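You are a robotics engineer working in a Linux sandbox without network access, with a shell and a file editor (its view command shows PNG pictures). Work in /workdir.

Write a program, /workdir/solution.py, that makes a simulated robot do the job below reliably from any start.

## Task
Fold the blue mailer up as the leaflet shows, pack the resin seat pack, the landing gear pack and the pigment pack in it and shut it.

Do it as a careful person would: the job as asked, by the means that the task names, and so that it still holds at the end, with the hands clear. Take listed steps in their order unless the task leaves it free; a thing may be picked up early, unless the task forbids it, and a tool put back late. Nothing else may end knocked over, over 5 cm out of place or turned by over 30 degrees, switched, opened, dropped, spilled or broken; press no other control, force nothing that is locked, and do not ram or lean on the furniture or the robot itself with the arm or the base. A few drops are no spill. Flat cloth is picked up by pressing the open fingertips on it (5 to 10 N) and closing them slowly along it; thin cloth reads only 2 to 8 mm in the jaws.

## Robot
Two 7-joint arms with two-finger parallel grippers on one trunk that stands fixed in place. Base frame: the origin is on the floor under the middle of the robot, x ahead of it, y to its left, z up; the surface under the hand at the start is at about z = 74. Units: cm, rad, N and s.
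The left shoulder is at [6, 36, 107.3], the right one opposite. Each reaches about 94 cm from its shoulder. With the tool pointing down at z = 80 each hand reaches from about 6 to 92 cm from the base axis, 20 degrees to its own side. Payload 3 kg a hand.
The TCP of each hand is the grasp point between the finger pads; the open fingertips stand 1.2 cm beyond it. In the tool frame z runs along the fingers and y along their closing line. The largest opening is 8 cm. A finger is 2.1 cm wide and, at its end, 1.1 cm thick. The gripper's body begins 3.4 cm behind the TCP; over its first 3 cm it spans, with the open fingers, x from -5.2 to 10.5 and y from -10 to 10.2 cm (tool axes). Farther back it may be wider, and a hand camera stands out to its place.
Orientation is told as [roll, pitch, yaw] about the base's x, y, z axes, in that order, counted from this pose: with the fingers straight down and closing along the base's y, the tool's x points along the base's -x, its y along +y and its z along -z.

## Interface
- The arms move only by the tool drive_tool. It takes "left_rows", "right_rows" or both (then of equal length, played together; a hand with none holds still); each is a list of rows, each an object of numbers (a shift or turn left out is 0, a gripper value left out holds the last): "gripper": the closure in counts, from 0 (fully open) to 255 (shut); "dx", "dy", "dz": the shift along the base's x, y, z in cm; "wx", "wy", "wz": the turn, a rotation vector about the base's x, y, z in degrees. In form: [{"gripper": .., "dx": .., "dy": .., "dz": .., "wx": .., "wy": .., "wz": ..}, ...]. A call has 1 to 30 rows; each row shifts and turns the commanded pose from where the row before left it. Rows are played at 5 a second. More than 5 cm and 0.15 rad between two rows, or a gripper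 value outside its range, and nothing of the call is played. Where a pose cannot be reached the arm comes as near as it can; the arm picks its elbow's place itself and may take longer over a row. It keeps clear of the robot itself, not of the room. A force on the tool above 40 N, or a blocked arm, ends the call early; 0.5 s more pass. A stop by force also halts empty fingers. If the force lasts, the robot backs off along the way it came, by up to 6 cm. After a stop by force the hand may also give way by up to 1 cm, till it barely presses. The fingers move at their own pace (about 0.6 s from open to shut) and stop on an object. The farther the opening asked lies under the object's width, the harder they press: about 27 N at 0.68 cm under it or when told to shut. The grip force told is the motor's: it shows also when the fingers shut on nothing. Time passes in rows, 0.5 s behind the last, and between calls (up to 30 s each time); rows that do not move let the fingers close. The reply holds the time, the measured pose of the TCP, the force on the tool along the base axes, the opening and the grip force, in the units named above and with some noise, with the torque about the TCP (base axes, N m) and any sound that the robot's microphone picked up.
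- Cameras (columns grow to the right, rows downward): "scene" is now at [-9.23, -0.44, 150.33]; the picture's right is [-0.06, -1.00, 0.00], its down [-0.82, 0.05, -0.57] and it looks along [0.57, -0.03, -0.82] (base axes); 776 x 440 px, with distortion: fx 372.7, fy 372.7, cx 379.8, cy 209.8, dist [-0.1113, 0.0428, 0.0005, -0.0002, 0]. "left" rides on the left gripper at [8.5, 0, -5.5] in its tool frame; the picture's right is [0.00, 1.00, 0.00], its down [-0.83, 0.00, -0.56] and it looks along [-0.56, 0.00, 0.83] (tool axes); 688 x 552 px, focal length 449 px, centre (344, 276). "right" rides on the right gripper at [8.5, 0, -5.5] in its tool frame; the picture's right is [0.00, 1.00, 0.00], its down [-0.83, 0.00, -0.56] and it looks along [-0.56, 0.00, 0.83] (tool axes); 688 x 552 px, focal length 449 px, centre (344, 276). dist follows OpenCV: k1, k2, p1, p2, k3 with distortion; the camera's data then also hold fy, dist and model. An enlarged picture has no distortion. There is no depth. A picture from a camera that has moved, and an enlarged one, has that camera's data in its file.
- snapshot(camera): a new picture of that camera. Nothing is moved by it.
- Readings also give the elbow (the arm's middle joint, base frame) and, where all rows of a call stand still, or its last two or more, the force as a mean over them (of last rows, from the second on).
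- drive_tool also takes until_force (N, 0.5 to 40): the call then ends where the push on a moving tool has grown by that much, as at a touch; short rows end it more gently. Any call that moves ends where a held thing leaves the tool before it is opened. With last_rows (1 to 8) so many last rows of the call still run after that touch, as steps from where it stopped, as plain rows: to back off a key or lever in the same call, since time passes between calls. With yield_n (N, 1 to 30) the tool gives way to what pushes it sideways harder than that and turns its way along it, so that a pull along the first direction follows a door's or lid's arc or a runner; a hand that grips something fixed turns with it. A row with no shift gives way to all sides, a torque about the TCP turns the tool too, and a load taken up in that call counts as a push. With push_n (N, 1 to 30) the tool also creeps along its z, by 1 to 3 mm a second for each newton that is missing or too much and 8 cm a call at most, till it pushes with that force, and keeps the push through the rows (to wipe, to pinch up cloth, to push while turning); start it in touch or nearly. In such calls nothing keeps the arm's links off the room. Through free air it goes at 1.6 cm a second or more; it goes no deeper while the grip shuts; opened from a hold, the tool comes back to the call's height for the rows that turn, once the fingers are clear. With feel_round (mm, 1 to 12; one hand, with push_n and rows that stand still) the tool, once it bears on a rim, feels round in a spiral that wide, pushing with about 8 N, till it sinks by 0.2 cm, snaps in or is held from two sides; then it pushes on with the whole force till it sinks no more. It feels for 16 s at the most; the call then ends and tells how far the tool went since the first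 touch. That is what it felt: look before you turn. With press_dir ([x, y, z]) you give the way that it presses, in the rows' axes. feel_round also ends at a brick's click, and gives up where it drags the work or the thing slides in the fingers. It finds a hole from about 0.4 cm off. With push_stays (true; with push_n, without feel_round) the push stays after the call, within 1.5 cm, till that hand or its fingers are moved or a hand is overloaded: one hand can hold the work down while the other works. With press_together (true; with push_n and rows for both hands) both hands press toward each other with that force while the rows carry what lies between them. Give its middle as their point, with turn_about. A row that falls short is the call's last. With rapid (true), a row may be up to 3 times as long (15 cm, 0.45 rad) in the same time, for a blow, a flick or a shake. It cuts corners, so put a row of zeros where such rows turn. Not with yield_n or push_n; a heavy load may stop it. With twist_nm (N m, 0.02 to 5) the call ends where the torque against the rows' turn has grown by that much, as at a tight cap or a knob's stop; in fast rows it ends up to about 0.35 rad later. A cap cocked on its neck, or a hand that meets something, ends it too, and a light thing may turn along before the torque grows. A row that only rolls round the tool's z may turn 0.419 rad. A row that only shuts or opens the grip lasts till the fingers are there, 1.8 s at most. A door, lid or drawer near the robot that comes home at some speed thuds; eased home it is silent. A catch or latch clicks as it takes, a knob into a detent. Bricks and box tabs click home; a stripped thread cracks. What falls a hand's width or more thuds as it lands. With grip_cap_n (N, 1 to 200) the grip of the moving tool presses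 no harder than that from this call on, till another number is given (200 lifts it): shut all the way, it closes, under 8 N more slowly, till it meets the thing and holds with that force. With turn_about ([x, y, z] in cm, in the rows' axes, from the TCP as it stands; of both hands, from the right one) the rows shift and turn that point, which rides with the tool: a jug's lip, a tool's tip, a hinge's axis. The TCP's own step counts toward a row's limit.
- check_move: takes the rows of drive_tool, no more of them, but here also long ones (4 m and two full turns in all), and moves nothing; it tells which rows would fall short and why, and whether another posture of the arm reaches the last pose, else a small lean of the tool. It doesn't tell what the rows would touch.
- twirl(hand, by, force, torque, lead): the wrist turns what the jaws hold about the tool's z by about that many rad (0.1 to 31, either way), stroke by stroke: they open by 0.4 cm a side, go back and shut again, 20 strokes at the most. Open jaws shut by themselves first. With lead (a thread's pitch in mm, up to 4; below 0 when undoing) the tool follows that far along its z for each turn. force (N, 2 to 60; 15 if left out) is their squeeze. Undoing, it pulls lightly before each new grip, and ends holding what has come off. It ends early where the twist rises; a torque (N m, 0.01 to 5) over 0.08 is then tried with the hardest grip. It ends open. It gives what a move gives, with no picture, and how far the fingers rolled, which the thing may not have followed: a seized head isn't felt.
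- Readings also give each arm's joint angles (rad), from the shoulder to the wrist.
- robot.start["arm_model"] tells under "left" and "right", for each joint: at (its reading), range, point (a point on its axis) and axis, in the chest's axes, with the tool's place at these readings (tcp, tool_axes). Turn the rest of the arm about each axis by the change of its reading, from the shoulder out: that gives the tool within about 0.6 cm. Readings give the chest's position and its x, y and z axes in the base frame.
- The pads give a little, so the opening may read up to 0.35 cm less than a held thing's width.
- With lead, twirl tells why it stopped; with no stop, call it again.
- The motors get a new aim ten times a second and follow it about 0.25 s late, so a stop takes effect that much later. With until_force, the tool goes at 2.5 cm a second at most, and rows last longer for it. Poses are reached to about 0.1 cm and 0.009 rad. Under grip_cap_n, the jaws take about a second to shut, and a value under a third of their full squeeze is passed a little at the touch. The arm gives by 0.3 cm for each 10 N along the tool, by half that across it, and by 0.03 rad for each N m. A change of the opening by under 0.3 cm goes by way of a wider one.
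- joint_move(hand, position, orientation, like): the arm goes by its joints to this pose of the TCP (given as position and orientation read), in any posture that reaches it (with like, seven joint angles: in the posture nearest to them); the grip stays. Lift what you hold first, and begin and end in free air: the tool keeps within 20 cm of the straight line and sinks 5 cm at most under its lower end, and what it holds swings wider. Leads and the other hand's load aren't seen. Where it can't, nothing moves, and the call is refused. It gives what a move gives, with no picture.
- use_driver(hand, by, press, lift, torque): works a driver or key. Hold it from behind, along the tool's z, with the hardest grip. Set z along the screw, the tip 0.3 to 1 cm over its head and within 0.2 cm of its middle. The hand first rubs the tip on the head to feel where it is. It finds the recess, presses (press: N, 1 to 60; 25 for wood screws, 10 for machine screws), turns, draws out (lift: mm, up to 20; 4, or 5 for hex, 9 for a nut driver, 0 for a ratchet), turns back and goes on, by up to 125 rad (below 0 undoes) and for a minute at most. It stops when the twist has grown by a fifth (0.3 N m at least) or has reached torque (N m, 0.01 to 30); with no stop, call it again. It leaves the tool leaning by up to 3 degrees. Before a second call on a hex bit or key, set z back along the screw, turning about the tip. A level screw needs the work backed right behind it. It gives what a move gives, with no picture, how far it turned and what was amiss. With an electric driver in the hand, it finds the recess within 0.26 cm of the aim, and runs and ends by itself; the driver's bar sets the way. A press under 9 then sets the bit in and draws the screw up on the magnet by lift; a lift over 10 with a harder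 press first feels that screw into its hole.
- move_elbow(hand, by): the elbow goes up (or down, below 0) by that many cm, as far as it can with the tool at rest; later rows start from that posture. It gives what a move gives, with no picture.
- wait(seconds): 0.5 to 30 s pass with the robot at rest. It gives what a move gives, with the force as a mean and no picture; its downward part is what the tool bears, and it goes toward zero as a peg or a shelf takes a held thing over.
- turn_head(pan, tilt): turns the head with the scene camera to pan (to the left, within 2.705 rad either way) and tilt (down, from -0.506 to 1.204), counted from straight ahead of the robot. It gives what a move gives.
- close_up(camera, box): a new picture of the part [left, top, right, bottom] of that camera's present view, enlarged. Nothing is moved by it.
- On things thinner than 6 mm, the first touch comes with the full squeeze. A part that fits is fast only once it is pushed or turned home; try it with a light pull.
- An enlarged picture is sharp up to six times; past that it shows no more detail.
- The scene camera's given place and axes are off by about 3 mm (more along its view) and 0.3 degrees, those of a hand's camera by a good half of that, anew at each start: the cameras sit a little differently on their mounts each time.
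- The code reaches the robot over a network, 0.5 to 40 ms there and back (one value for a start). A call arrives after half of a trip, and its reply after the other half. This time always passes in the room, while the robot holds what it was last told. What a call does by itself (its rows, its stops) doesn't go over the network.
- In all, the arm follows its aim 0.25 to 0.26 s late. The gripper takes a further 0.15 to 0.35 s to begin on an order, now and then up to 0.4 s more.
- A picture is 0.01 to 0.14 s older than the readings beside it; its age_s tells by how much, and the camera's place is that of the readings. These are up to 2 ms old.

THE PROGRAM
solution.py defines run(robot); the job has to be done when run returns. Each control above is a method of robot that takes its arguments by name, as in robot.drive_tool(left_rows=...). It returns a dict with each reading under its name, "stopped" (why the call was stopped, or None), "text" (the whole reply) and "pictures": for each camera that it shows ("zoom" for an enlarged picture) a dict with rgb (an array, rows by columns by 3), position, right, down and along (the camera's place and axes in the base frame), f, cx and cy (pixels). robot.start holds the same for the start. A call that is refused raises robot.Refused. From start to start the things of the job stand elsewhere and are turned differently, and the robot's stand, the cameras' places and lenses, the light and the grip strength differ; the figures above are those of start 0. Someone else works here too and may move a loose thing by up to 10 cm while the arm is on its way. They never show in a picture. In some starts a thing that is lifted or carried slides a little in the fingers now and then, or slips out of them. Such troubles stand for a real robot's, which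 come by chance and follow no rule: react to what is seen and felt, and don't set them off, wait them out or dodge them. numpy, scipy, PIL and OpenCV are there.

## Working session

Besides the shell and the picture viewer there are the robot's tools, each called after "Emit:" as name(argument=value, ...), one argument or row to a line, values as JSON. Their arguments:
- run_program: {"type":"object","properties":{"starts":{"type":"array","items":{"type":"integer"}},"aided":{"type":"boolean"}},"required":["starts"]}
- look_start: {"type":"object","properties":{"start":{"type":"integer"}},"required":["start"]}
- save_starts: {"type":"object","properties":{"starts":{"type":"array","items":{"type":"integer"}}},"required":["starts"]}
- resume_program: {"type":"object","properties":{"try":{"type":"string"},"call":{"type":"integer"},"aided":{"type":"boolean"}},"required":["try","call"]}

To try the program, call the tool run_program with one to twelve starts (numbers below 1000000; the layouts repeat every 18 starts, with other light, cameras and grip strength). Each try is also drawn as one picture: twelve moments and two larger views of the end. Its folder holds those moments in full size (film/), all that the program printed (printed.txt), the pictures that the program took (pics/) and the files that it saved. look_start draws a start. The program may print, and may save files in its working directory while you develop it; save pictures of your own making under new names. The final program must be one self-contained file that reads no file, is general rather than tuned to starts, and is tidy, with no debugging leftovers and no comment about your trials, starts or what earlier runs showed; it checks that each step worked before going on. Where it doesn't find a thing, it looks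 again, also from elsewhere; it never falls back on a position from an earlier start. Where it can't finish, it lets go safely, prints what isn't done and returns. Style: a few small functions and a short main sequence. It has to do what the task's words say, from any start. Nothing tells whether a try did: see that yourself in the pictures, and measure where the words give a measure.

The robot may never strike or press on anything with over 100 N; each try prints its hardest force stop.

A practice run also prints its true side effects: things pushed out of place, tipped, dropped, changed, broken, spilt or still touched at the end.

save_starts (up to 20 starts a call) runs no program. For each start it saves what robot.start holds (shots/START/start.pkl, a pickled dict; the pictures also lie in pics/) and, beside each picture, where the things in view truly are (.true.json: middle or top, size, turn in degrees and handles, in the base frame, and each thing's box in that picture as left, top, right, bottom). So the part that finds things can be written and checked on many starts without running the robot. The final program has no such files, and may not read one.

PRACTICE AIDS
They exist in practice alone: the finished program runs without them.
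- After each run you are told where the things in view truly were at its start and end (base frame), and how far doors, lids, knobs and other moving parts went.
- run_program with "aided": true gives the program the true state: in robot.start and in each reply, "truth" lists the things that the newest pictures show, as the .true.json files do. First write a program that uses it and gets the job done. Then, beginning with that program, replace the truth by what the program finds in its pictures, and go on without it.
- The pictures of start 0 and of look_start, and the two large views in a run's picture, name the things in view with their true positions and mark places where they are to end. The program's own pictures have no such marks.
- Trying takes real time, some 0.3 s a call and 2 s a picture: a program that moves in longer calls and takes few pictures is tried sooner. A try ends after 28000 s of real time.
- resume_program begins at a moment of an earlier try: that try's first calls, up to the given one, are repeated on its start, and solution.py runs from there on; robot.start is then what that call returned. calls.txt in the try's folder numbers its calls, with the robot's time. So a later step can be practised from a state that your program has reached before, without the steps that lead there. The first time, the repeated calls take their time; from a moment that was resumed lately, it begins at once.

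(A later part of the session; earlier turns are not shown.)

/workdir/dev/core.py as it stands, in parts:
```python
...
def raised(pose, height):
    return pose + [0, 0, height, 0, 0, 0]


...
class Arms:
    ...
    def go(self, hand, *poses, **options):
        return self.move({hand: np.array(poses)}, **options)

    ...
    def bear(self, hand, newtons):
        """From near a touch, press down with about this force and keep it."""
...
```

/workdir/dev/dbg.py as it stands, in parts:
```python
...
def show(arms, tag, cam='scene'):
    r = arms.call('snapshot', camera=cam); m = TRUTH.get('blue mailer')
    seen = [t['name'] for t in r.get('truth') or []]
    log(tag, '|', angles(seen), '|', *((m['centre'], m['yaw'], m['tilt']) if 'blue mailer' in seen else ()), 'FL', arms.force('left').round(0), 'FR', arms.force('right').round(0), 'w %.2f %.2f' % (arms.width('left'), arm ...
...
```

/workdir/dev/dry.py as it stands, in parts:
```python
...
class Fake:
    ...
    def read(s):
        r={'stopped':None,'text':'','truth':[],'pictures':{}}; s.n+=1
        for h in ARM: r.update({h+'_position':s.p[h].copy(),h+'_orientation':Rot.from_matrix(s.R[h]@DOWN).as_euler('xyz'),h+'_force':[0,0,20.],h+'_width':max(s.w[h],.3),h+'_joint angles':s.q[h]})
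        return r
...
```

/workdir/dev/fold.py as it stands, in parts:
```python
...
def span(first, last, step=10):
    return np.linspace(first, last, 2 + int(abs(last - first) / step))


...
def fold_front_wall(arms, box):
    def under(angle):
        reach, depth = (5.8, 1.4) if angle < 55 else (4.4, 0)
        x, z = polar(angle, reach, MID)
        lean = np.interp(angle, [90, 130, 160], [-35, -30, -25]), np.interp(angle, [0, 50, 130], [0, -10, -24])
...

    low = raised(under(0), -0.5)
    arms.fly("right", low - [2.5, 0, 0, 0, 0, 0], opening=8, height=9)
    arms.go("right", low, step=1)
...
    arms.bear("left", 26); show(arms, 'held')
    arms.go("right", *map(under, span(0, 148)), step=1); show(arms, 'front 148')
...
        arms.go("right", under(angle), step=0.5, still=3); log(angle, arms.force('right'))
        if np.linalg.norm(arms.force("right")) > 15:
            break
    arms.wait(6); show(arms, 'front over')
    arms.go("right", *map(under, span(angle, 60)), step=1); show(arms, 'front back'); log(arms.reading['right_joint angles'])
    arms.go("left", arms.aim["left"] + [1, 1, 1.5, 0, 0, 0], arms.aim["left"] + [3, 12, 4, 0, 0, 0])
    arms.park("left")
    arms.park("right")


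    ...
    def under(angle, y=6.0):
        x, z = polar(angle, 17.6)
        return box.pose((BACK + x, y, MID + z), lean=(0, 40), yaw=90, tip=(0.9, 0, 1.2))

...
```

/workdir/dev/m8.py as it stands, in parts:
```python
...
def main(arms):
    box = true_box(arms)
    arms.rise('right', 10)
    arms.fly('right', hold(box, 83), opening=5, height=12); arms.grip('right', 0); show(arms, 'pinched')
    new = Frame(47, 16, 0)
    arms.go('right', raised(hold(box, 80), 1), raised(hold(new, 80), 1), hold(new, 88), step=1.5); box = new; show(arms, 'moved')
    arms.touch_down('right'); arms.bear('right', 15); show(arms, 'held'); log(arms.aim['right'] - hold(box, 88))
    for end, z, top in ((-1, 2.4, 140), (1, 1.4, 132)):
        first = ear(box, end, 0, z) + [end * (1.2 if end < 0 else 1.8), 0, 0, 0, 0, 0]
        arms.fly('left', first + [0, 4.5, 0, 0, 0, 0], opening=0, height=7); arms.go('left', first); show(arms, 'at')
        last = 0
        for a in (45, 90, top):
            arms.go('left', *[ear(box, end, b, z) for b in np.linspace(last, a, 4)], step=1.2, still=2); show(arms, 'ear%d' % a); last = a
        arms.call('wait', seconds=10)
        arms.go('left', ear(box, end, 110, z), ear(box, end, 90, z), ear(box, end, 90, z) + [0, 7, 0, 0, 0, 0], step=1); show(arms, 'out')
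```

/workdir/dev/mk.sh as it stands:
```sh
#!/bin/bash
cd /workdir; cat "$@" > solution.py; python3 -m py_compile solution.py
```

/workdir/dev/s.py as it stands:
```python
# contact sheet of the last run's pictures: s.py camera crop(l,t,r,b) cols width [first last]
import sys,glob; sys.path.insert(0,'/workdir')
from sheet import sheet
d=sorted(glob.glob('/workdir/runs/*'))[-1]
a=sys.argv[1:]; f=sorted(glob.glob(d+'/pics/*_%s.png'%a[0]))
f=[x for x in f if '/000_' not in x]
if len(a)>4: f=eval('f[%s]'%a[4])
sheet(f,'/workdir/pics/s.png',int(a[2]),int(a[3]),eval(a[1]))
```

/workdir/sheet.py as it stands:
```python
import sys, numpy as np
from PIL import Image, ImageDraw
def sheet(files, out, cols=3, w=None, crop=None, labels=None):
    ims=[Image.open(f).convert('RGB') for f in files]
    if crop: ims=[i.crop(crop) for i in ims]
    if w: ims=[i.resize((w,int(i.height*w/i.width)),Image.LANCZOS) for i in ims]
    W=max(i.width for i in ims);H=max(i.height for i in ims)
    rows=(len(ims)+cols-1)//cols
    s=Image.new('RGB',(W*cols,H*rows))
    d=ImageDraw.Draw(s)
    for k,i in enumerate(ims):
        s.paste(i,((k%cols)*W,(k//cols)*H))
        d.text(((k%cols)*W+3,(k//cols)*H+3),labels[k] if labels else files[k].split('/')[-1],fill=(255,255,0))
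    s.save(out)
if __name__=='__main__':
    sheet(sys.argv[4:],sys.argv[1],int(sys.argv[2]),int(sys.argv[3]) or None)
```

Emit:
run_program(
  starts=[13],
  aided=true,
)

```text
start 13: the program ran to its end; ended at 85 s after 49 calls; force stops 0; side effects: mailer front is still touched; picture: runs/045_start13/film.png
truly, at the start (base frame, cm): blue mailer middle [53.3, 16.5, 74.1], turned -83.0 degrees; resin seat pack middle [51.8, -32.4, 75.2], turned 169.0 degrees; blue mailer inside top [53.7, 16.5, 74.3], turned -83.0 degrees; landing gear pack middle [52.7, -25.3, 75.2], turned 172.0 degrees; pigment pack middle [53.7, -18.2, 75.2], turned 175.0 degrees; spares tray middle [52.7, -25.3, 74.4], turned 172.0 degrees; blue mailer left outer wall middle [51.7, 29.1, 74.1], turned to -0.0 degrees (shut 90.0, open 0.0); blue mailer front wall middle [45.4, 15.4, 74.1], turned to 0.0 degrees (shut 90.0, open 0.0); blue mailer left front ear middle [44.0, 27.1, 74.1], turned to -0.0 degrees (shut 90.0, open 0.0); blue mailer left wall top middle [51.3, 32.3, 74.1], turned to -0.0 degrees (shut 90.0, open 0.0); blue mailer left back ear middle [59.7, 29.1, 74.1], turned to 0.0 degrees (shut 90.0, open 0.0); blue mailer back wall middle [61.3, 17.5, 74.1], turned to -0.0 degrees (shut 90.0, open 0.0); blue mailer left inner wall middle [50.9, 35.5, 74.1], turned to -0.0 degrees (shut 90.0, open 0.0); blue mailer right inner wall middle [55.8, -2.5, 74.1], turned to -0.0 degrees (shut 90.0, open 0.0); blue mailer right front ear middle [47.0, 3.8, 74.1], turned to -0.0 degrees (shut 90.0, open 0.0); blue mailer right outer wall middle [55.0, 3.8, 74.1], turned to -0.0 degrees (shut 90.0, open 0.0)
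truly, at the end (base frame, cm): blue mailer middle [53.6, 26.2, 77.3], turned -93.0 degrees; blue mailer inside top [53.8, 26.2, 77.7], turned -93.0 degrees; blue mailer right front ear middle [46.1, 14.9, 74.2], turned to 0.1 degrees (shut 90.0, open 0.0); blue mailer front wall middle [46.6, 26.6, 74.2], turned to 37.1 degrees (shut 90.0, open 0.0); blue mailer right outer wall middle [52.8, 13.5, 77.4], turned to 0.5 degrees (shut 90.0, open 0.0); blue mailer right wall top middle [52.6, 10.2, 77.4], turned to -0.0 degrees (shut 90.0, open 0.0); blue mailer right inner wall middle [52.4, 7.1, 77.4], turned to -0.0 degrees (shut 90.0, open 0.0); blue mailer left front ear middle [47.4, 38.3, 74.2], turned to 0.0 degrees (shut 90.0, open 0.0); blue mailer right back ear middle [59.2, 14.1, 82.1], turned to 0.1 degrees (shut 90.0, open 0.0); blue mailer back wall middle [60.0, 25.8, 82.2], turned to -1.0 degrees (shut 90.0, open 0.0); blue mailer left outer wall middle [54.3, 38.9, 77.4], turned to 0.4 degrees (shut 90.0, open 0.0); blue mailer left wall top middle [54.5, 42.1, 77.4], turned to -0.1 degrees (shut 90.0, open 0.0); blue mailer left back ear middle [60.5, 37.5, 82.1], turned to 0.4 degrees (shut 90.0, open 0.0); blue mailer right lid wing middle [65.7, 14.7, 86.9], turned to 0.0 degrees (shut 90.0, open 0.0); blue mailer left inner wall middle [54.6, 45.3, 77.4], turned to 0.0 degrees (shut 90.0, open 0.0); blue mailer lid middle [66.3, 25.5, 86.9], turned to -0.3 degrees (shut 90.0, open 0.0)
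truly, parts that move: blue mailer left outer wall turns from 90 (shut) to 0 (open) degrees: -0 at the start, -0 to 0.9 on the way, 0.4 at the end; blue mailer front wall turns from 90 (shut) to 0 (open) degrees: 0 at the start, 0 to 102.8 on the way, 37.1 at the end; blue mailer left front ear turns from 90 (shut) to 0 (open) degrees: -0 at the start, -0 to -0 on the way, 0 at the end; blue mailer left wall top turns from 90 (shut) to 0 (open) degrees: -0 at the start, -0.1 to -0 on the way, -0.1 at the end; blue mailer left back ear turns from 90 (shut) to 0 (open) degrees: 0 at the start, 0 to 0.4 on the way, 0.4 at the end; blue mailer back wall turns from 90 (shut) to 0 (open) degrees: -0 at the start, -1 to 0.1 on the way, -1 at the end; blue mailer left inner wall turns from 90 (shut) to 0 (open) degrees: -0 at the start, -0 to -0 on the way, 0 at the end; blue mailer right inner wall turns from 90 (shut) to 0 (open) degrees: -0 at the start, -0 to -0 on the way, -0 at the end
```

```bash
cd /workdir; d=$(ls -d runs/*|tail -1); tail -n +9 $d/log.txt; tail -1 $d/calls.txt;  python3 dev/s.py scene "(130,80,460,300)" 5 330 8:
```

```text
25 164 [-6.7 -2.   4. ]
27 front over | F=103 | [47.0, 16.4, 74.1] -78.0 0 FL [ 5.  1. 19.] FR [-6. -3.  4.] w 0.01 8.00
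29 front back | F=60 | [47.1, 16.4, 74.1] -77.0 0 FL [ 6.  1. 18.] FR [ 0. -1. -0.] w 0.01 8.00
29 [0.925, 0.503, -0.002, 2.145, -1.751, 0.349, 1.018]
36 [0.084, -0.253, -0.44, 2.463, -0.133, 0.913, -0.264] [0.22, -0.229, 0.141, 2.463, 0.044, 0.908, 0.33]
49 FAILED the right hand found nothing to bear on
49 ["right joints allow a turn about the tool's z of: [3.665, -3.84]"] [0.084, -0.253, -0.44, 2.463, -0.133, 0.913, -0.264] [0.911, 0.81, 0.133, 1.892, 0.518, 0.063, -1.119] [ 48.    51.98 102.03   0.     0.11   0.  ] [ 42.82  20.47  75.56  -6.12 -22.7   91.15] [-0.1  0.3 -0.8] [-3.1 -0.7 13.2]
49 84.5 s drive_tool
Traceback (most recent call last):
  File "/workdir/dev/s.py", line 8, in <module>
    sheet(f,'/workdir/pics/s.png',int(a[2]),int(a[3]),eval(a[1]))
    ~~~~~^^^^^^^^^^^^^^^^^^^^^^^^^^^^^^^^^^^^^^^^^^^^^^^^^^^^^^^^
  File "/workdir/sheet.py", line 7, in sheet
    W=max(i.width for i in ims);H=max(i.height for i in ims)
ValueError: max() iterable argument is empty
```

```bash
cd /workdir; head -9 runs/045*/log.txt | tail -6; python3 - <<'EOF'
s=open('dev/fold.py').read()
s=s.replace("reach, depth = (5.8, 1.4) if angle < 55 else (4.4, 0)","reach, depth = np.interp(angle, [55, 60, 150], [5.8, 5.0, 4.4]), np.interp(angle, [0, 25, 55, 60], [2.4, 1.4, 0.7, 0])")
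s=s.replace("low = raised(under(0), -0.5)","low = raised(under(0), -1)")
s=s.replace("""    arms.go("right", *map(under, span(0, 148)), step=1); show(arms, 'front 148')
""","""    last = 0
    for a in (10, 25, 40, 60, 90, 120, 148):
        arms.go("right", *map(under, span(last, a, 5)), step=1, still=2); show(arms, 'front %d' % a); last = a
""")
s=s.replace('arms.bear("left", 26)','arms.bear("left", 29)')
open('dev/fold.py','w').write(s)
EOF
dev/mk.sh dev/core.py dev/dbg.py dev/fold.py dev/m9.py; python3 dev/dry.py
```

```text
19 held |  | [45.2, 16.6, 74.1] -90.0 0 FL [-8.  1. 24.] FR [ 0. -0. -0.] w 0.01 8.00
21 front 148 | F=98 | [46.7, 16.4, 74.1] -80.0 0 FL [ 4. -0. 19.] FR [-6. -2.  2.] w 0.01 8.00
22 152 [-6.2 -2.1  3.7]
23 156 [-6.7 -0.5  3.8]
24 160 [-6.3 -2.1  1.8]
25 164 [-6.7 -2.   4. ]
main:388/fold_front_wall:273 rtable -2.5 body;
main:388/fold_front_wall:274 rtable -2.5 body;
main:388/fold_front_wall:279 rtable -1.5 body;
main:388/fold_front_wall:279 rtable -0.2 body;
main:388/fold_front_wall:279 hh 1.2 body/fm; arm 2.8 larm;
main:388/fold_front_wall:279 hh 0.9 body/fm; arm 2.9 larm;
main:388/fold_front_wall:279 hh 1.2 body/fm;
main:388/fold_front_wall:285 hh 0.8 body/fm; arm 2.9 larm;
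calls 92 time 162
```

Emit:
run_program(
  starts=[13],
  aided=true,
)

```text
start 13: the program ran to its end; ended at 168 s after 106 calls; force stops 0; side effects: mailer front is still touched; mailer right front ear is still touched; picture: runs/046_start13/film.png
truly, at the start (base frame, cm): blue mailer middle [53.3, 16.5, 74.1], turned -83.0 degrees; resin seat pack middle [51.8, -32.4, 75.2], turned 169.0 degrees; blue mailer inside top [53.7, 16.5, 74.3], turned -83.0 degrees; landing gear pack middle [52.7, -25.3, 75.2], turned 172.0 degrees; pigment pack middle [53.7, -18.2, 75.2], turned 175.0 degrees; spares tray middle [52.7, -25.3, 74.4], turned 172.0 degrees; blue mailer left outer wall middle [51.7, 29.1, 74.1], turned to -0.0 degrees (shut 90.0, open 0.0); blue mailer front wall middle [45.4, 15.4, 74.1], turned to 0.0 degrees (shut 90.0, open 0.0); blue mailer left front ear middle [44.0, 27.1, 74.1], turned to -0.0 degrees (shut 90.0, open 0.0); blue mailer left wall top middle [51.3, 32.3, 74.1], turned to -0.0 degrees (shut 90.0, open 0.0); blue mailer left back ear middle [59.7, 29.1, 74.1], turned to 0.0 degrees (shut 90.0, open 0.0); blue mailer back wall middle [61.3, 17.5, 74.1], turned to -0.0 degrees (shut 90.0, open 0.0); blue mailer left inner wall middle [50.9, 35.5, 74.1], turned to -0.0 degrees (shut 90.0, open 0.0); blue mailer right inner wall middle [55.8, -2.5, 74.1], turned to -0.0 degrees (shut 90.0, open 0.0); blue mailer right front ear middle [47.0, 3.8, 74.1], turned to -0.0 degrees (shut 90.0, open 0.0); blue mailer right outer wall middle [55.0, 3.8, 74.1], turned to -0.0 degrees (shut 90.0, open 0.0)
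truly, at the end (base frame, cm): blue mailer middle [48.0, 27.4, 74.2], turned -88.0 degrees; resin seat pack middle [51.8, -32.4, 75.2], turned 169.0 degrees; blue mailer inside top [48.4, 27.5, 74.3], turned -88.0 degrees; landing gear pack middle [52.7, -25.3, 75.2], turned 172.0 degrees; pigment pack middle [53.7, -18.2, 75.2], turned 175.0 degrees; blue mailer right front ear middle [43.1, 20.0, 76.9], turned to 172.0 degrees (shut 90.0, open 0.0); blue mailer front wall middle [42.5, 27.2, 77.0], turned to 84.6 degrees (shut 90.0, open 0.0); blue mailer right outer wall middle [48.4, 14.7, 74.2], turned to 0.2 degrees (shut 90.0, open 0.0); blue mailer right wall top middle [48.5, 11.5, 74.2], turned to -0.0 degrees (shut 90.0, open 0.0); blue mailer right inner wall middle [48.6, 8.3, 74.2], turned to -0.0 degrees (shut 90.0, open 0.0); blue mailer right back ear middle [56.3, 16.0, 74.2], turned to 0.2 degrees (shut 90.0, open 0.0); blue mailer back wall middle [56.0, 27.7, 74.2], turned to -0.1 degrees (shut 90.0, open 0.0); blue mailer left front ear middle [44.4, 36.3, 77.1], turned to 103.5 degrees (shut 90.0, open 0.0); blue mailer left back ear middle [55.5, 39.4, 74.2], turned to 0.6 degrees (shut 90.0, open 0.0); blue mailer left lid wing middle [63.6, 38.8, 74.2], turned to 0.6 degrees (shut 90.0, open 0.0); blue mailer lid middle [63.9, 28.0, 74.2], turned to 0.2 degrees (shut 90.0, open 0.0)
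truly, parts that move: blue mailer left outer wall turns from 90 (shut) to 0 (open) degrees: -0 at the start, -0 to 0.6 on the way, 0.6 at the end; blue mailer front wall turns from 90 (shut) to 0 (open) degrees: 0 at the start, 0 to 150.9 on the way, 84.6 at the end; blue mailer left front ear turns from 90 (shut) to 0 (open) degrees: -0 at the start, -43.9 to 172 on the way, 103.5 at the end; blue mailer left wall top turns from 90 (shut) to 0 (open) degrees: -0 at the start, -0 to -0 on the way, -0 at the end; blue mailer left back ear turns from 90 (shut) to 0 (open) degrees: 0 at the start, 0 to 0.7 on the way, 0.6 at the end; blue mailer back wall turns from 90 (shut) to 0 (open) degrees: -0 at the start, -0.1 to 0.2 on the way, -0.1 at the end; blue mailer left inner wall turns from 90 (shut) to 0 (open) degrees: -0 at the start, -0 to -0 on the way, 0 at the end; blue mailer right inner wall turns from 90 (shut) to 0 (open) degrees: -0 at the start, -0 to -0 on the way, -0 at the end
```

```bash
cd /workdir; d=$(ls -d runs/*|tail -1); tail -n +4 $d/log.txt; tail -1 $d/calls.txt;  python3 dev/s.py scene "(130,80,460,300)" 5 330 14:
```

```text
18 held |  | [45.2, 16.7, 74.1] -90.0 0 FL [-4.  1. 26.] FR [-2. -1. -2.] w 0.01 8.03
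20 front 10 | F=7 | [45.3, 16.7, 74.1] -90.0 0 FL [-4.  1. 27.] FR [-1. -0. -2.] w 0.01 8.03
22 front 25 | F=21 | [45.3, 16.7, 74.1] -90.0 0 FL [-4.  1. 26.] FR [-3. -0. -3.] w 0.01 8.03
24 front 40 | F=37 | [45.4, 16.6, 74.1] -89.0 0 FL [-3. -0. 25.] FR [-1.  0. -3.] w 0.01 8.03
26 front 60 | F=54 | [45.5, 16.6, 74.1] -89.0 0 FL [-1. -1. 25.] FR [-3.  0. -1.] w 0.01 8.03
28 front 90 | F=80 | [45.5, 16.5, 74.1] -89.0 0 FL [-0. -1. 25.] FR [-5.  1.  1.] w 0.01 8.03
30 front 120 | F=112 | [45.6, 16.5, 74.1] -88.0 0 FL [ 1. -2. 24.] FR [-4.  2.  2.] w 0.01 8.03
32 front 148 | F=139 Lfe=-8 Rfe=-8 | [45.6, 16.5, 74.1] -88.0 0 FL [ 0. -1. 25.] FR [-3.  2. 11.] w 0.01 7.96
33 152 [-3.6  0.2  9.8]
34 156 [-5.2 -0.9 12.5]
35 160 [-5.5 -0.1 15. ]
37 front over | F=151 Lfe=-44 Rfe=-44 | [45.6, 16.5, 74.1] -88.0 0 FL [ 1. -3. 24.] FR [-4.  1. 11.] w 0.01 7.98
39 front back | F=89 Lfe=-21 Rfe=-21 | [45.6, 16.5, 74.1] -88.0 0 FL [ 0. -2. 24.] FR [-0.  1. -0.] w 0.01 8.02
39 [0.918, 0.482, 0.012, 2.162, -1.726, 0.356, 0.993]
46 [0.045, -0.251, -0.403, 2.47, -0.124, 0.904, -0.271] [0.234, -0.232, 0.129, 2.468, 0.038, 0.902, 0.332]
56 carried | F=84 Lfe=-21 Rfe=-21 | [48.3, 27.0, 74.2] -90.0 0 FL [-1.  0. -1.] FR [-2.  1. 13.] w 0.01 0.25
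59 ear150 | F=84 Lfe=150 Rfe=-20 | [48.4, 27.0, 74.2] -90.0 0 FL [ 1.  1. -0.] FR [-3.  0. 15.] w 5.04 0.25 L j4 0.25
63 ear pinched | F=84 Lfe=172 Rfe=-19 | [48.2, 27.1, 74.2] -89.0 0 FL [ 4. -2.  1.] FR [-1.  0. 12.] w 0.68 0.25
71 ear150 | F=85 Lfe=172 Rfe=143 | [48.0, 27.0, 74.2] -91.0 0 FL [ 0. -1. 15.] FR [ 1. -1.  0.] w 0.67 5.01
75 ear pinched | F=85 Lfe=172 Rfe=172 | [48.1, 27.1, 74.2] -90.0 0 FL [-0. -2. 11.] FR [ 0.  2. -0.] w 0.68 0.65
81 ears | F=85 Lfe=104 Rfe=172 | [48.1, 27.4, 74.2] -89.0 0 FL [ 0.  0. -1.] FR [-2. -2. 14.] w 5.01 0.63
84 lifted | F=57 Lfe=104 Rfe=172 | [48.0, 27.3, 78.4] -89.0 7 FL [1. 0. 1.] FR [-0.  0. -0.] w 0.00 0.63
87 down | F=85 Rfe=172 | [48.0, 27.4, 74.2] -88.0 0 FL [-0.  1. -1.] FR [-0. -2.  9.] w 0.00 0.63
89 lid up | F=85 Lfe=104 Rfe=172 | [48.0, 27.4, 74.2] -88.0 0 FL [ 0. -0.  1.] FR [ 0. -1.  9.] w 0.00 0.63
91 lid rest | F=85 Lfe=104 Rfe=172 | [48.0, 27.4, 74.2] -88.0 0 FL [-0. -0.  1.] FR [-1. -2.  9.] w 0.00 0.63
94 at flap | F=85 Lfe=104 Rfe=172 | [48.0, 27.4, 74.2] -88.0 0 FL [ 1. -0.  0.] FR [0. 1. 9.] w 7.97 0.63
96 flap | F=85 Lfe=104 Rfe=172 | [48.0, 27.4, 74.2] -88.0 0 FL [-0.  1. -0.] FR [-1. -1. 10.] w 0.00 0.63
106 FAILED the left hand found nothing to bear on
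106 ["left joints allow a turn about the tool's z of: [4.363, -1.222]"] [0.546, 0.717, -0.92, 2.007, 1.342, 1.812, 0.737] [0.785, 0.754, 0.209, 1.962, 0.148, 0.061, -0.82] [57.96 33.46 89.66  8.27 62.94 99.39] [ 42.94  19.84  77.75  -6.1  -22.33  90.97] [ 0.2 -0.9 -0.3] [-0.8 -0.8  9.2]
106 168.4 s drive_tool
```

```bash
cd /workdir; cat dev/core.py; cat dev/dbg.py
```

```text
import numpy as np
import cv2
from scipy.spatial.transform import Rotation

TABLE = 74.0
SIDE = {"left": 1, "right": -1}
OTHER = {"left": "right", "right": "left"}
DOWN = np.diag([-1.0, 1.0, -1.0])


class Failed(Exception):
    """A step did not work."""


# ---------------------------------------------------------------- poses
# A pose is [x, y, z, lean toward x, lean toward y, yaw], in cm and degrees.

def vec(*values):
    return np.array(values, float)


def turn_z(degrees):
    return Rotation.from_euler("z", degrees, degrees=True).as_matrix()


def axes(pose):
    lean = Rotation.from_rotvec([-pose[4], pose[3], 0], degrees=True).as_matrix()
    return lean @ turn_z(pose[5]) @ DOWN


def pose_of(point, lean=(0, 0), yaw=0, tip=(0, 0, 1.2)):
    """The pose that puts the tool's point `tip` at `point`."""
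    pose = vec(*point, *lean, yaw)
    pose[:3] -= axes(pose) @ tip
    return pose


def pose_from(position, turn):
    up = turn.apply([0, 0, 1])
    lean = up[:2] / np.sinc(np.arccos(min(up[2], 1)) / np.pi)
    spin = Rotation.from_rotvec([lean[1], -lean[0], 0]) * turn
    return vec(*position, *np.degrees(lean), spin.as_rotvec(degrees=True)[2])


def closure(opening):
    return float(np.clip(255 * (1 - opening / 8), 0, 255))


class Frame:
    """A level frame on the table; with side -1 it is mirrored left to right."""

    def __init__(self, x, y, yaw, side=1):
        self.origin, self.yaw, self.side = vec(x, y, TABLE), yaw, side
        self.axes = turn_z(yaw) @ np.diag([1, side, 1])

    def mirrored(self, hand):
        return Frame(*self.origin[:2], self.yaw, SIDE[hand])

    def point(self, *local):
        return self.origin + self.axes @ local

    def local(self, point):
        return (point - self.origin) @ self.axes

    def pose(self, point, lean=(0, 0), yaw=0, tip=(0, 0, 1.2)):
        return pose_of(self.point(*point), self.axes[:2, :2] @ lean,
                       self.yaw + self.side * yaw, vec(*tip) * [1, self.side, 1])

    def turned(self, pose, degrees, pivot):
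        """The pose turned by a rotation vector about a point, both in this frame."""
        turn = self.axes @ Rotation.from_rotvec(degrees, degrees=True).as_matrix() @ self.axes.T
        pivot = self.point(*pivot)
        return pose_from(pivot + turn @ (pose[:3] - pivot), Rotation.from_matrix(turn @ axes(pose) @ DOWN))

    def pitched(self, pose, degrees, x, z):
        """The pose turned about the frame's cross line through (x, z), its top toward +x."""
        return self.turned(pose, (0, degrees, 0), (x, 0, z))


def raised(pose, height):
    return pose + [0, 0, height, 0, 0, 0]


# ---------------------------------------------------------------- arms

class Arms:
    """Drives the hands through absolute poses and keeps the latest readings."""

    def __init__(self, robot):
        self.robot, self.reading = robot, robot.start
        self.aim = {hand: self.pose(hand) for hand in SIDE}

    def call(self, name, **arguments):
        reply = getattr(self.robot, name)(**arguments)
        if "left_position" in reply:
            self.reading = reply
        return reply

    def pose(self, hand):
        return pose_from(self.reading[hand + "_position"],
                         Rotation.from_euler("xyz", self.reading[hand + "_orientation"]))

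    def force(self, hand):
        return vec(*self.reading[hand + "_force"])

    def width(self, hand):
        return self.reading[hand + "_width"]

    def move(self, paths, step=4.0, opening=None, still=0, **options):
        """Play a list of poses (or one pose) for each hand; tells whether the move was stopped."""
        paths = {hand: np.vstack([self.aim[hand], path]) for hand, path in paths.items()}
        legs = np.abs([np.diff(path, axis=0) for path in paths.values()])
        turns = np.linalg.norm(legs[..., 3:5], axis=2) + legs[..., 5]
        sizes = np.maximum(np.linalg.norm(legs[..., :3], axis=2) / step, turns / min(8.4, 5 * step)).max(axis=0)
        times = np.concatenate([[0]] + [leg + np.arange(1, count + 1) / count for leg, count
                                        in enumerate(np.maximum(1, np.ceil(sizes - 1e-6)))])
        if sizes[-1] * step > 1.5 < step:
            times = np.insert(times, -1, times[-1] - vec(0.4, 0.1) * (times[-1] - times[-2]))
        times = np.append(times, [times[-1]] * still)
        dense = {hand: np.column_stack([np.interp(times, np.arange(len(path)), column) for column in path.T])
                 for hand, path in paths.items()}
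        for first in range(0, len(times) - 1, 30):
            parts = {hand: poses[first:first + 31] for hand, poses in dense.items()}
            rows = {hand + "_rows": self.rows(poses, opening) for hand, poses in parts.items()}
            stopped = self.call("drive_tool", **rows, **options)["stopped"]
            self.aim.update({hand: poses[-1] for hand, poses in parts.items()})
            if stopped:
                self.aim = {hand: self.pose(hand) for hand in SIDE}
                if "until_force" not in options:
                    raise Failed("a move was stopped: " + stopped)
                return True
        for hand in paths:
            miss = self.pose(hand) - self.aim[hand]
            if np.linalg.norm(miss[:3]) > 1.6 or np.linalg.norm(miss[3:]) > 7:
                self.aim[hand] = self.pose(hand)
                raise Failed("the %s hand fell short of its pose %s" % (hand, miss.round(1)))
        return False

    @staticmethod
    def rows(poses, opening):
        rows = []
        openings = [None] * len(poses) if opening is None else np.linspace(*np.resize(opening, 2), len(poses))
        for before, after, opening in zip(poses, poses[1:], openings[1:]):
            turn = Rotation.from_matrix(axes(after) @ axes(before).T).as_rotvec(degrees=True)
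            rows.append(dict(zip(("dx", "dy", "dz", "wx", "wy", "wz"), map(float, [*(after - before)[:3], *turn]))))
            if opening is not None:
                rows[-1]["gripper"] = closure(opening)
        return rows

    def go(self, hand, *poses, **options):
        return self.move({hand: np.array(poses)}, **options)

    def grip(self, hand, opening, **options):
        self.go(hand, self.aim[hand], opening=opening, **options)

    def rise(self, hand, height):
        if self.aim[hand][2] < TABLE + height:
            self.go(hand, raised(self.aim[hand], TABLE + height - self.aim[hand][2]))

    def fly(self, hand, *poses, height=14, opening=None):
        """Go to the first pose by way of free air above it, then on through the others."""
        level = max(TABLE + height, poses[0][2])
        start = raised(self.aim[hand], max(0, level - self.aim[hand][2]))
        self.go(hand, start, raised(poses[0], level - poses[0][2]), *poses, opening=opening)

    def park(self, hand):
        """Take the hand out of the way and unwind its arm to the posture that it began in."""
        self.rise(hand, 26)
        x, y, z, *_, yaw = self.aim[hand]
        self.go(hand, vec(max(x, 48), y + 8 * SIDE[hand], z, 0, 0, yaw / 2))
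        self.call("joint_move", hand=hand, position=[48, 52 if hand == "left" else -20, TABLE + 28],
                  orientation=[0, 0, 0], like=list(self.robot.start[hand + "_joint angles"]))
        self.aim[hand] = self.pose(hand)

    def bear(self, hand, newtons):
        """From near a touch, press down with about this force and keep it."""
        self.go(hand, self.aim[hand], still=2)
        for _ in range(8):
            missing = newtons - self.force(hand)[2]
            if abs(missing) < 0.12 * newtons + 0.7:
                return
            self.go(hand, raised(self.aim[hand], -np.clip(0.033 * missing, -0.5, 0.5)), step=0.3, still=2)
        raise Failed("the %s hand found nothing to bear on" % hand)

    def wait(self, seconds):
        self.call("wait", seconds=seconds)




LOG = open('log.txt', 'w')
np.set_printoptions(precision=2, suppress=True, linewidth=200)
TRUTH = {}
NCALL = [0]
_call = Arms.call
def _counted(self, name, **k):
    NCALL[0] += 1
    r = _call(self, name, **k)
    for t in r.get('truth') or []: TRUTH[t['name']] = t
    return r
Arms.call = _counted
def log(*a): print(NCALL[0], *a, file=LOG, flush=True)
SHORT = {'front wall':'F','back wall':'B','lid':'lid','outer wall':'o','wall top':'t','inner wall':'i','front ear':'fe','back ear':'be','lid wing':'w'}
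def angles(names=None):
    out = []
    for k, t in TRUTH.items():
        if 'now' in t and (names is None or k in names) and abs(t['now']) > 1.5:
            k = k.replace('blue mailer ', ''); s = ''
            for p in ('left ', 'right '):
                if k.startswith(p): s = p[0].upper(); k = k[len(p):]
            out.append('%s%s=%d' % (s, SHORT.get(k, k), round(t['now'])))
    return ' '.join(sorted(out))
def show(arms, tag, cam='scene'):
    r = arms.call('snapshot', camera=cam); m = TRUTH.get('blue mailer')
    seen = [t['name'] for t in r.get('truth') or []]
    log(tag, '|', angles(seen), '|', *((m['centre'], m['yaw'], m['tilt']) if 'blue mailer' in seen else ()), 'FL', arms.force('left').round(0), 'FR', arms.force('right').round(0), 'w %.2f %.2f' % (arms.width('left'), arms.width('right')), *tight(arms))
def true_box(arms):
    arms.call('snapshot', camera='scene'); m = TRUTH['blue mailer']
    t = TRUTH.get('blue mailer front wall')
    yaw = (m['yaw'] + 90 + 90) % 180 - 90
    return Frame(*m['centre'][:2], yaw)
def guarded(fn, robot):
    arms = Arms(robot)
    try: fn(arms)
    except Failed as e:
        log('FAILED', e); log([l for l in arms.reading['text'].split('\n') if not l.startswith(('left_','right_','time','chest','head','truth'))][:4], arms.reading['left_joint angles'], arms.reading['right_joint angles'], arms.pose('left'), arms.pose('right'), arms.force('left'), arms.force('right'))
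def run(robot): guarded(main, robot)
def said(arms):
    t = [l for l in arms.reading['text'].split('\n') if not l.startswith(('left','right','time','chest','head','truth','stops so'))]
    if t: log(t)
def tight(arms):
    lo, hi = np.array([-2.86, -1.73, -2.86, 0.1, -2.86, -0.58, -3.65]), np.array([2.86, 1.73, 2.86, 3.04, 2.86, 3.12, 2.08]); out = []
    for h in SIDE:
        q = np.array(arms.reading[h + '_joint angles']); lo, hi = np.array(arms.robot.start['arm_model'][h]['range']).T; m = np.minimum(q - lo, hi - q)
        if m.min() < .25: out.append('%s j%d %.2f' % (h[0].upper(), m.argmin() + 1, m.min()))
    if arms.reading['right_elbow'][1] < -42: out.append('Relbow %.0f' % arms.reading['right_elbow'][1])
    return out
EDGE = 39.3; DRY = False; BOX = [None]
```

```bash
cd /workdir; cat dev/fold.py; cat dev/m9.py
```

```text
# ---------------------------------------------------------------- folding
# The box's frame lies under the middle of its base: x runs toward the lid, y to the left.

BACK, END, MID = 5.15, 9.8, 0.15        # the creases round the base, and half the card's thickness


def span(first, last, step=10):
    return np.linspace(first, last, 2 + int(abs(last - first) / step))


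def polar(degrees, along, across=0.0):
    """The point that lies `along` a panel turned by so many degrees, and `across` behind it."""
    c, s = np.cos(np.radians(degrees)), np.sin(np.radians(degrees))
    return along * c + across * s, along * s - across * c


def wall_grip(box, hand, angle, y=6.8):
    pose = box.mirrored(hand).pose((-BACK, y, 2.6), lean=(0, 22), yaw=-90)
    return box.pitched(pose, angle - 90, -BACK, MID)


def flap_grip(box, hand, angle):
    pose = box.mirrored(hand).pose((BACK, 5.4, 17.2), lean=(0, 62), yaw=90)
    return box.pitched(pose, 90 - angle, BACK, MID)


def fold_front_wall(arms, box):
    def under(angle):
        reach, depth = np.interp(angle, [55, 60, 150], [5.8, 5.0, 4.4]), np.interp(angle, [0, 25, 55, 60], [2.4, 1.4, 0.7, 0])
        x, z = polar(angle, reach, MID)
        lean = np.interp(angle, [90, 130, 160], [-35, -30, -25]), np.interp(angle, [0, 50, 130], [0, -10, -24])
        return box.pose((-BACK - x, np.interp(angle, [30, 95, 135], [-4, -6, -7.8]), MID + z), lean, 90, tip=(0, 4, 1.2 - depth))

    low = raised(under(0), -1)
    arms.fly("right", low - [2.5, 0, 0, 0, 0, 0], opening=8, height=9)
    arms.go("right", low, step=1)
    arms.fly("left", box.pose((0.5, 3.5, 1.0), lean=(20, 17)), opening=0, height=16)
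    arms.bear("left", 29); show(arms, 'held')
    last = 0
    for a in (10, 25, 40, 60, 90, 120, 148):
        arms.go("right", *map(under, span(last, a, 5)), step=1, still=2); show(arms, 'front %d' % a); last = a
    for angle in range(152, 166, 4):
        arms.go("right", under(angle), step=0.5, still=3); log(angle, arms.force('right'))
        if np.linalg.norm(arms.force("right")) > 15:
            break
    arms.wait(6); show(arms, 'front over')
    arms.go("right", *map(under, span(angle, 60)), step=1); show(arms, 'front back'); log(arms.reading['right_joint angles'])
    arms.go("left", arms.aim["left"] + [1, 1, 1.5, 0, 0, 0], arms.aim["left"] + [3, 12, 4, 0, 0, 0])
    arms.park("left")
    arms.park("right")


def fold_front_ear(arms, box, hand):
    def behind(angle):
        y, x = polar(angle, 3.3, 1.2)
        pose = box.mirrored(hand).pose((x - BACK, 9.45 + y, 2.6), (0, 22), -90, tip=(0, 3.05, 1.2))
        return box.pitched(pose, -6, -BACK, MID)

    arms.fly(hand, behind(-20), opening=5, height=9)
    arms.go(hand, *map(behind, span(-20, 150, 15)), step=1.2); show(arms, 'ear150')
    arms.go(hand, wall_grip(box, hand, 84), step=1)
    arms.grip(hand, 0)
    arms.wait(4); show(arms, 'ear pinched')


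def leave_front_wall(arms, box, hand):
    arms.grip(hand, 5)
    aside = wall_grip(box, hand, 88, y=2.5)
    arms.go(hand, aside, step=1.5); show(arms, 'aside')
    arms.go(hand, aside + [2.45, 0, 0, 0, 0, 0], step=0.8, still=2); show(arms, 'upright')
    arms.go(hand, aside, step=0.8)
    arms.rise(hand, 14)


def raise_lid(arms, box):
    def under(angle, y=6.0):
        x, z = polar(angle, 17.6)
        return box.pose((BACK + x, y, MID + z), lean=(0, 40), yaw=90, tip=(0.9, 0, 1.2))

    held = arms.aim["right"]
    arms.fly("left", under(9, 12), opening=0)
    arms.go("right", raised(wall_grip(box, "right", 62), 5), step=1.5); show(arms, 'lifted')
    arms.go("left", under(9), step=1.5)
    arms.go("right", held, step=1); show(arms, 'down')
    arms.go("left", *map(under, span(9, 82)), step=2); show(arms, 'lid up')
    arms.go("left", *map(under, span(82, 28)), under(28, 13), step=2); show(arms, 'lid rest')


def fold_back_ear(arms, box, hand):
    """The fingers begin wide open, which keeps the hand's camera in front of the lid's wing."""
    def behind(angle):
        y, x = polar(angle, 3.4, 1.1)
        opening = np.interp(angle, [60, 105], [7, 0])
        return box.mirrored(hand).pose((BACK - x, 9.45 + y, 1.5), (0, 44), 90, tip=(0, -opening / 2, 1.2))

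    arms.fly(hand, behind(-15) + [0, 5 * SIDE[hand], 0.5, 0, 0, 0], opening=7, height=8)
    arms.go(hand, *map(behind, span(-15, 60, 15)), step=1.2); show(arms, 'be60')
    arms.go(hand, *map(behind, span(60, 105, 15)), step=0.6, opening=(7, 0)); show(arms, 'be105')
    arms.go(hand, *map(behind, span(105, 122)), step=0.8)
    arms.wait(4); show(arms, 'be122')
    arms.go(hand, behind(105), behind(105) + [0, 8 * SIDE[hand], 1, 0, 0, 0], step=1.5); show(arms, 'be out')


def raise_side(arms, box, hand):
    side, holder = box.mirrored(hand), OTHER[hand]
    sunk = arms.aim[holder] - flap_grip(box, holder, 90)

    def under(angle):
        reach, depth = (12.0, 1.6) if angle < 46 else (10.4, 0)
        y, z = polar(angle, reach, MID)
        return side.pose((-2.5, END + y, MID + z), (0, 44), 90, tip=(0.9, 0, 1.2 - depth))

    leant = flap_grip(box, holder, 70) + sunk
    arms.fly(hand, under(14) + [0, 4.5 * SIDE[hand], 0, 0, 0, 0], height=6)
    arms.go(holder, leant, side.turned(leant, (9, 0, 0), (0, -22, 0)), step=1.5); show(arms, 'lifted')
    arms.go(hand, under(14), step=1.5)
    arms.go(holder, leant, step=1); show(arms, 'down')
    arms.go(hand, *map(under, span(14, 60)), step=1.2); show(arms, 'side60')
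    arms.go(hand, *map(under, span(60, 87)), step=1.2); show(arms, 'side87')
    arms.go(hand, straddle(side, 10.3 - 1.1 + 1.1, 10.2, 0, 20, 1.1), step=1.5); show(arms, 'turned')
    arms.go(holder, *[flap_grip(box, holder, b) + sunk for b in span(70, 92)], step=1); show(arms, 'upright')


def straddle(side, y, z, opening, lean, back=0):
    return side.pose((-1.2, y, z), (0, lean), tip=(0, -opening / 2 - back, 1.2))


def roll_side(arms, box, hand):
    side = box.mirrored(hand)
    arms.go(hand, straddle(side, 10.3, 10.2, 4.5, 20, 1.1), step=0.5, opening=(0, 4.5)); show(arms, 'opened')
    for b in (110, 135, 160):
        y, z = polar(b, 4.1); arms.go(hand, straddle(side, 9.7 + y, 6.15 + z, 4.5, 18, 1.1), step=.8, still=2); show(arms, 'over%d' % b)
    for y, z, w, lean in ((6.6, 6.2, 4.5, 15), (6.6, 4.5, 4, 6), (7, 2.8, 3.2, 0), (7.6, 1.9, 2.5, 0), (8.4, 1.8, 1.6, 0)):
        arms.go(hand, straddle(side, y, z, w, lean), step=.6, still=2, opening=w); show(arms, 'roll%s' % z); said(arms)
    arms.go(hand, straddle(side, 8.95, 1.8, 1, 0), step=.6, still=4, opening=0); said(arms); show(arms, 'shut')
    arms.grip(hand, 4); arms.rise(hand, 14); show(arms, 'free')
def pull(arms, box, goal):
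    def at(f, h, x, z): return f.mirrored(h).pose((x, 19, z), tip=(.9, 0, 1.2))
    arms.move({h: [at(box, h, 5.6, 12), at(box, h, 5.6, 1)] for h in SIDE}, opening=0)
    z = {}
    for h in SIDE:
        arms.go(h, at(box, h, 5.6, 0), step=.3); arms.bear(h, 2.5); z[h] = arms.aim[h][2] - 1.2 - TABLE; log(h, z[h], arms.pose(h), arms.force(h))
    arms.move({h: at(goal, h, 4.7, z[h]) for h in SIDE}, step=.6)
    arms.move({h: [at(goal, h, 5.5, 1), at(goal, h, 5.5, 14)] for h in SIDE}); show(arms, 'pulled')
def main(arms):
    edge = EDGE
    box = true_box(arms)
    pull(arms, box, Frame(edge + 6.0, box.origin[1], 0))
    box = true_box(arms)
    fold_front_wall(arms, box)
    log(arms.reading['left_joint angles'], arms.reading['right_joint angles'])
    box = true_box(arms)
    arms.fly('right', wall_grip(box, 'right', 84, 6), opening=5); arms.grip('right', 0)
    new = BOX[0] = Frame(max(44, edge + 9), 27, 0)
    arms.go('right', raised(wall_grip(box, 'right', 80, 6), .7), raised(wall_grip(new, 'right', 80, 6), .7), wall_grip(new, 'right', 84, 6), step=1.5); box = new
    arms.bear('right', 15); show(arms, 'carried')
    fold_front_ear(arms, box, 'left'); arms.bear('left', 15)
    arms.grip('right', 5); arms.rise('right', 9)
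    fold_front_ear(arms, box, 'right'); arms.bear('right', 15)
    arms.grip('left', 5); arms.rise('left', 14); show(arms, 'ears')
    raise_lid(arms, box)
    arms.go('left', flap_grip(box, 'left', 42) + [0, 6, 2, 0, 0, 0], opening=8); arms.go('left', flap_grip(box, 'left', 42), step=1.5); show(arms, 'at flap')
    arms.grip('left', 0); show(arms, 'flap')
    arms.go('left', *[flap_grip(box, 'left', b) for b in span(42, 75)], step=1.5); arms.bear('left', 6); show(arms, 'b75')
    leave_front_wall(arms, box, 'right'); show(arms, 'left wall')
    arms.go('left', *[flap_grip(box, 'left', b) + arms.aim['left'] - flap_grip(box, 'left', 75) for b in span(75, 90)], step=1); arms.bear('left', 8); show(arms, 'b90')
    fold_back_ear(arms, box, 'right')
    raise_side(arms, box, 'right')
    roll_side(arms, box, 'right')
```

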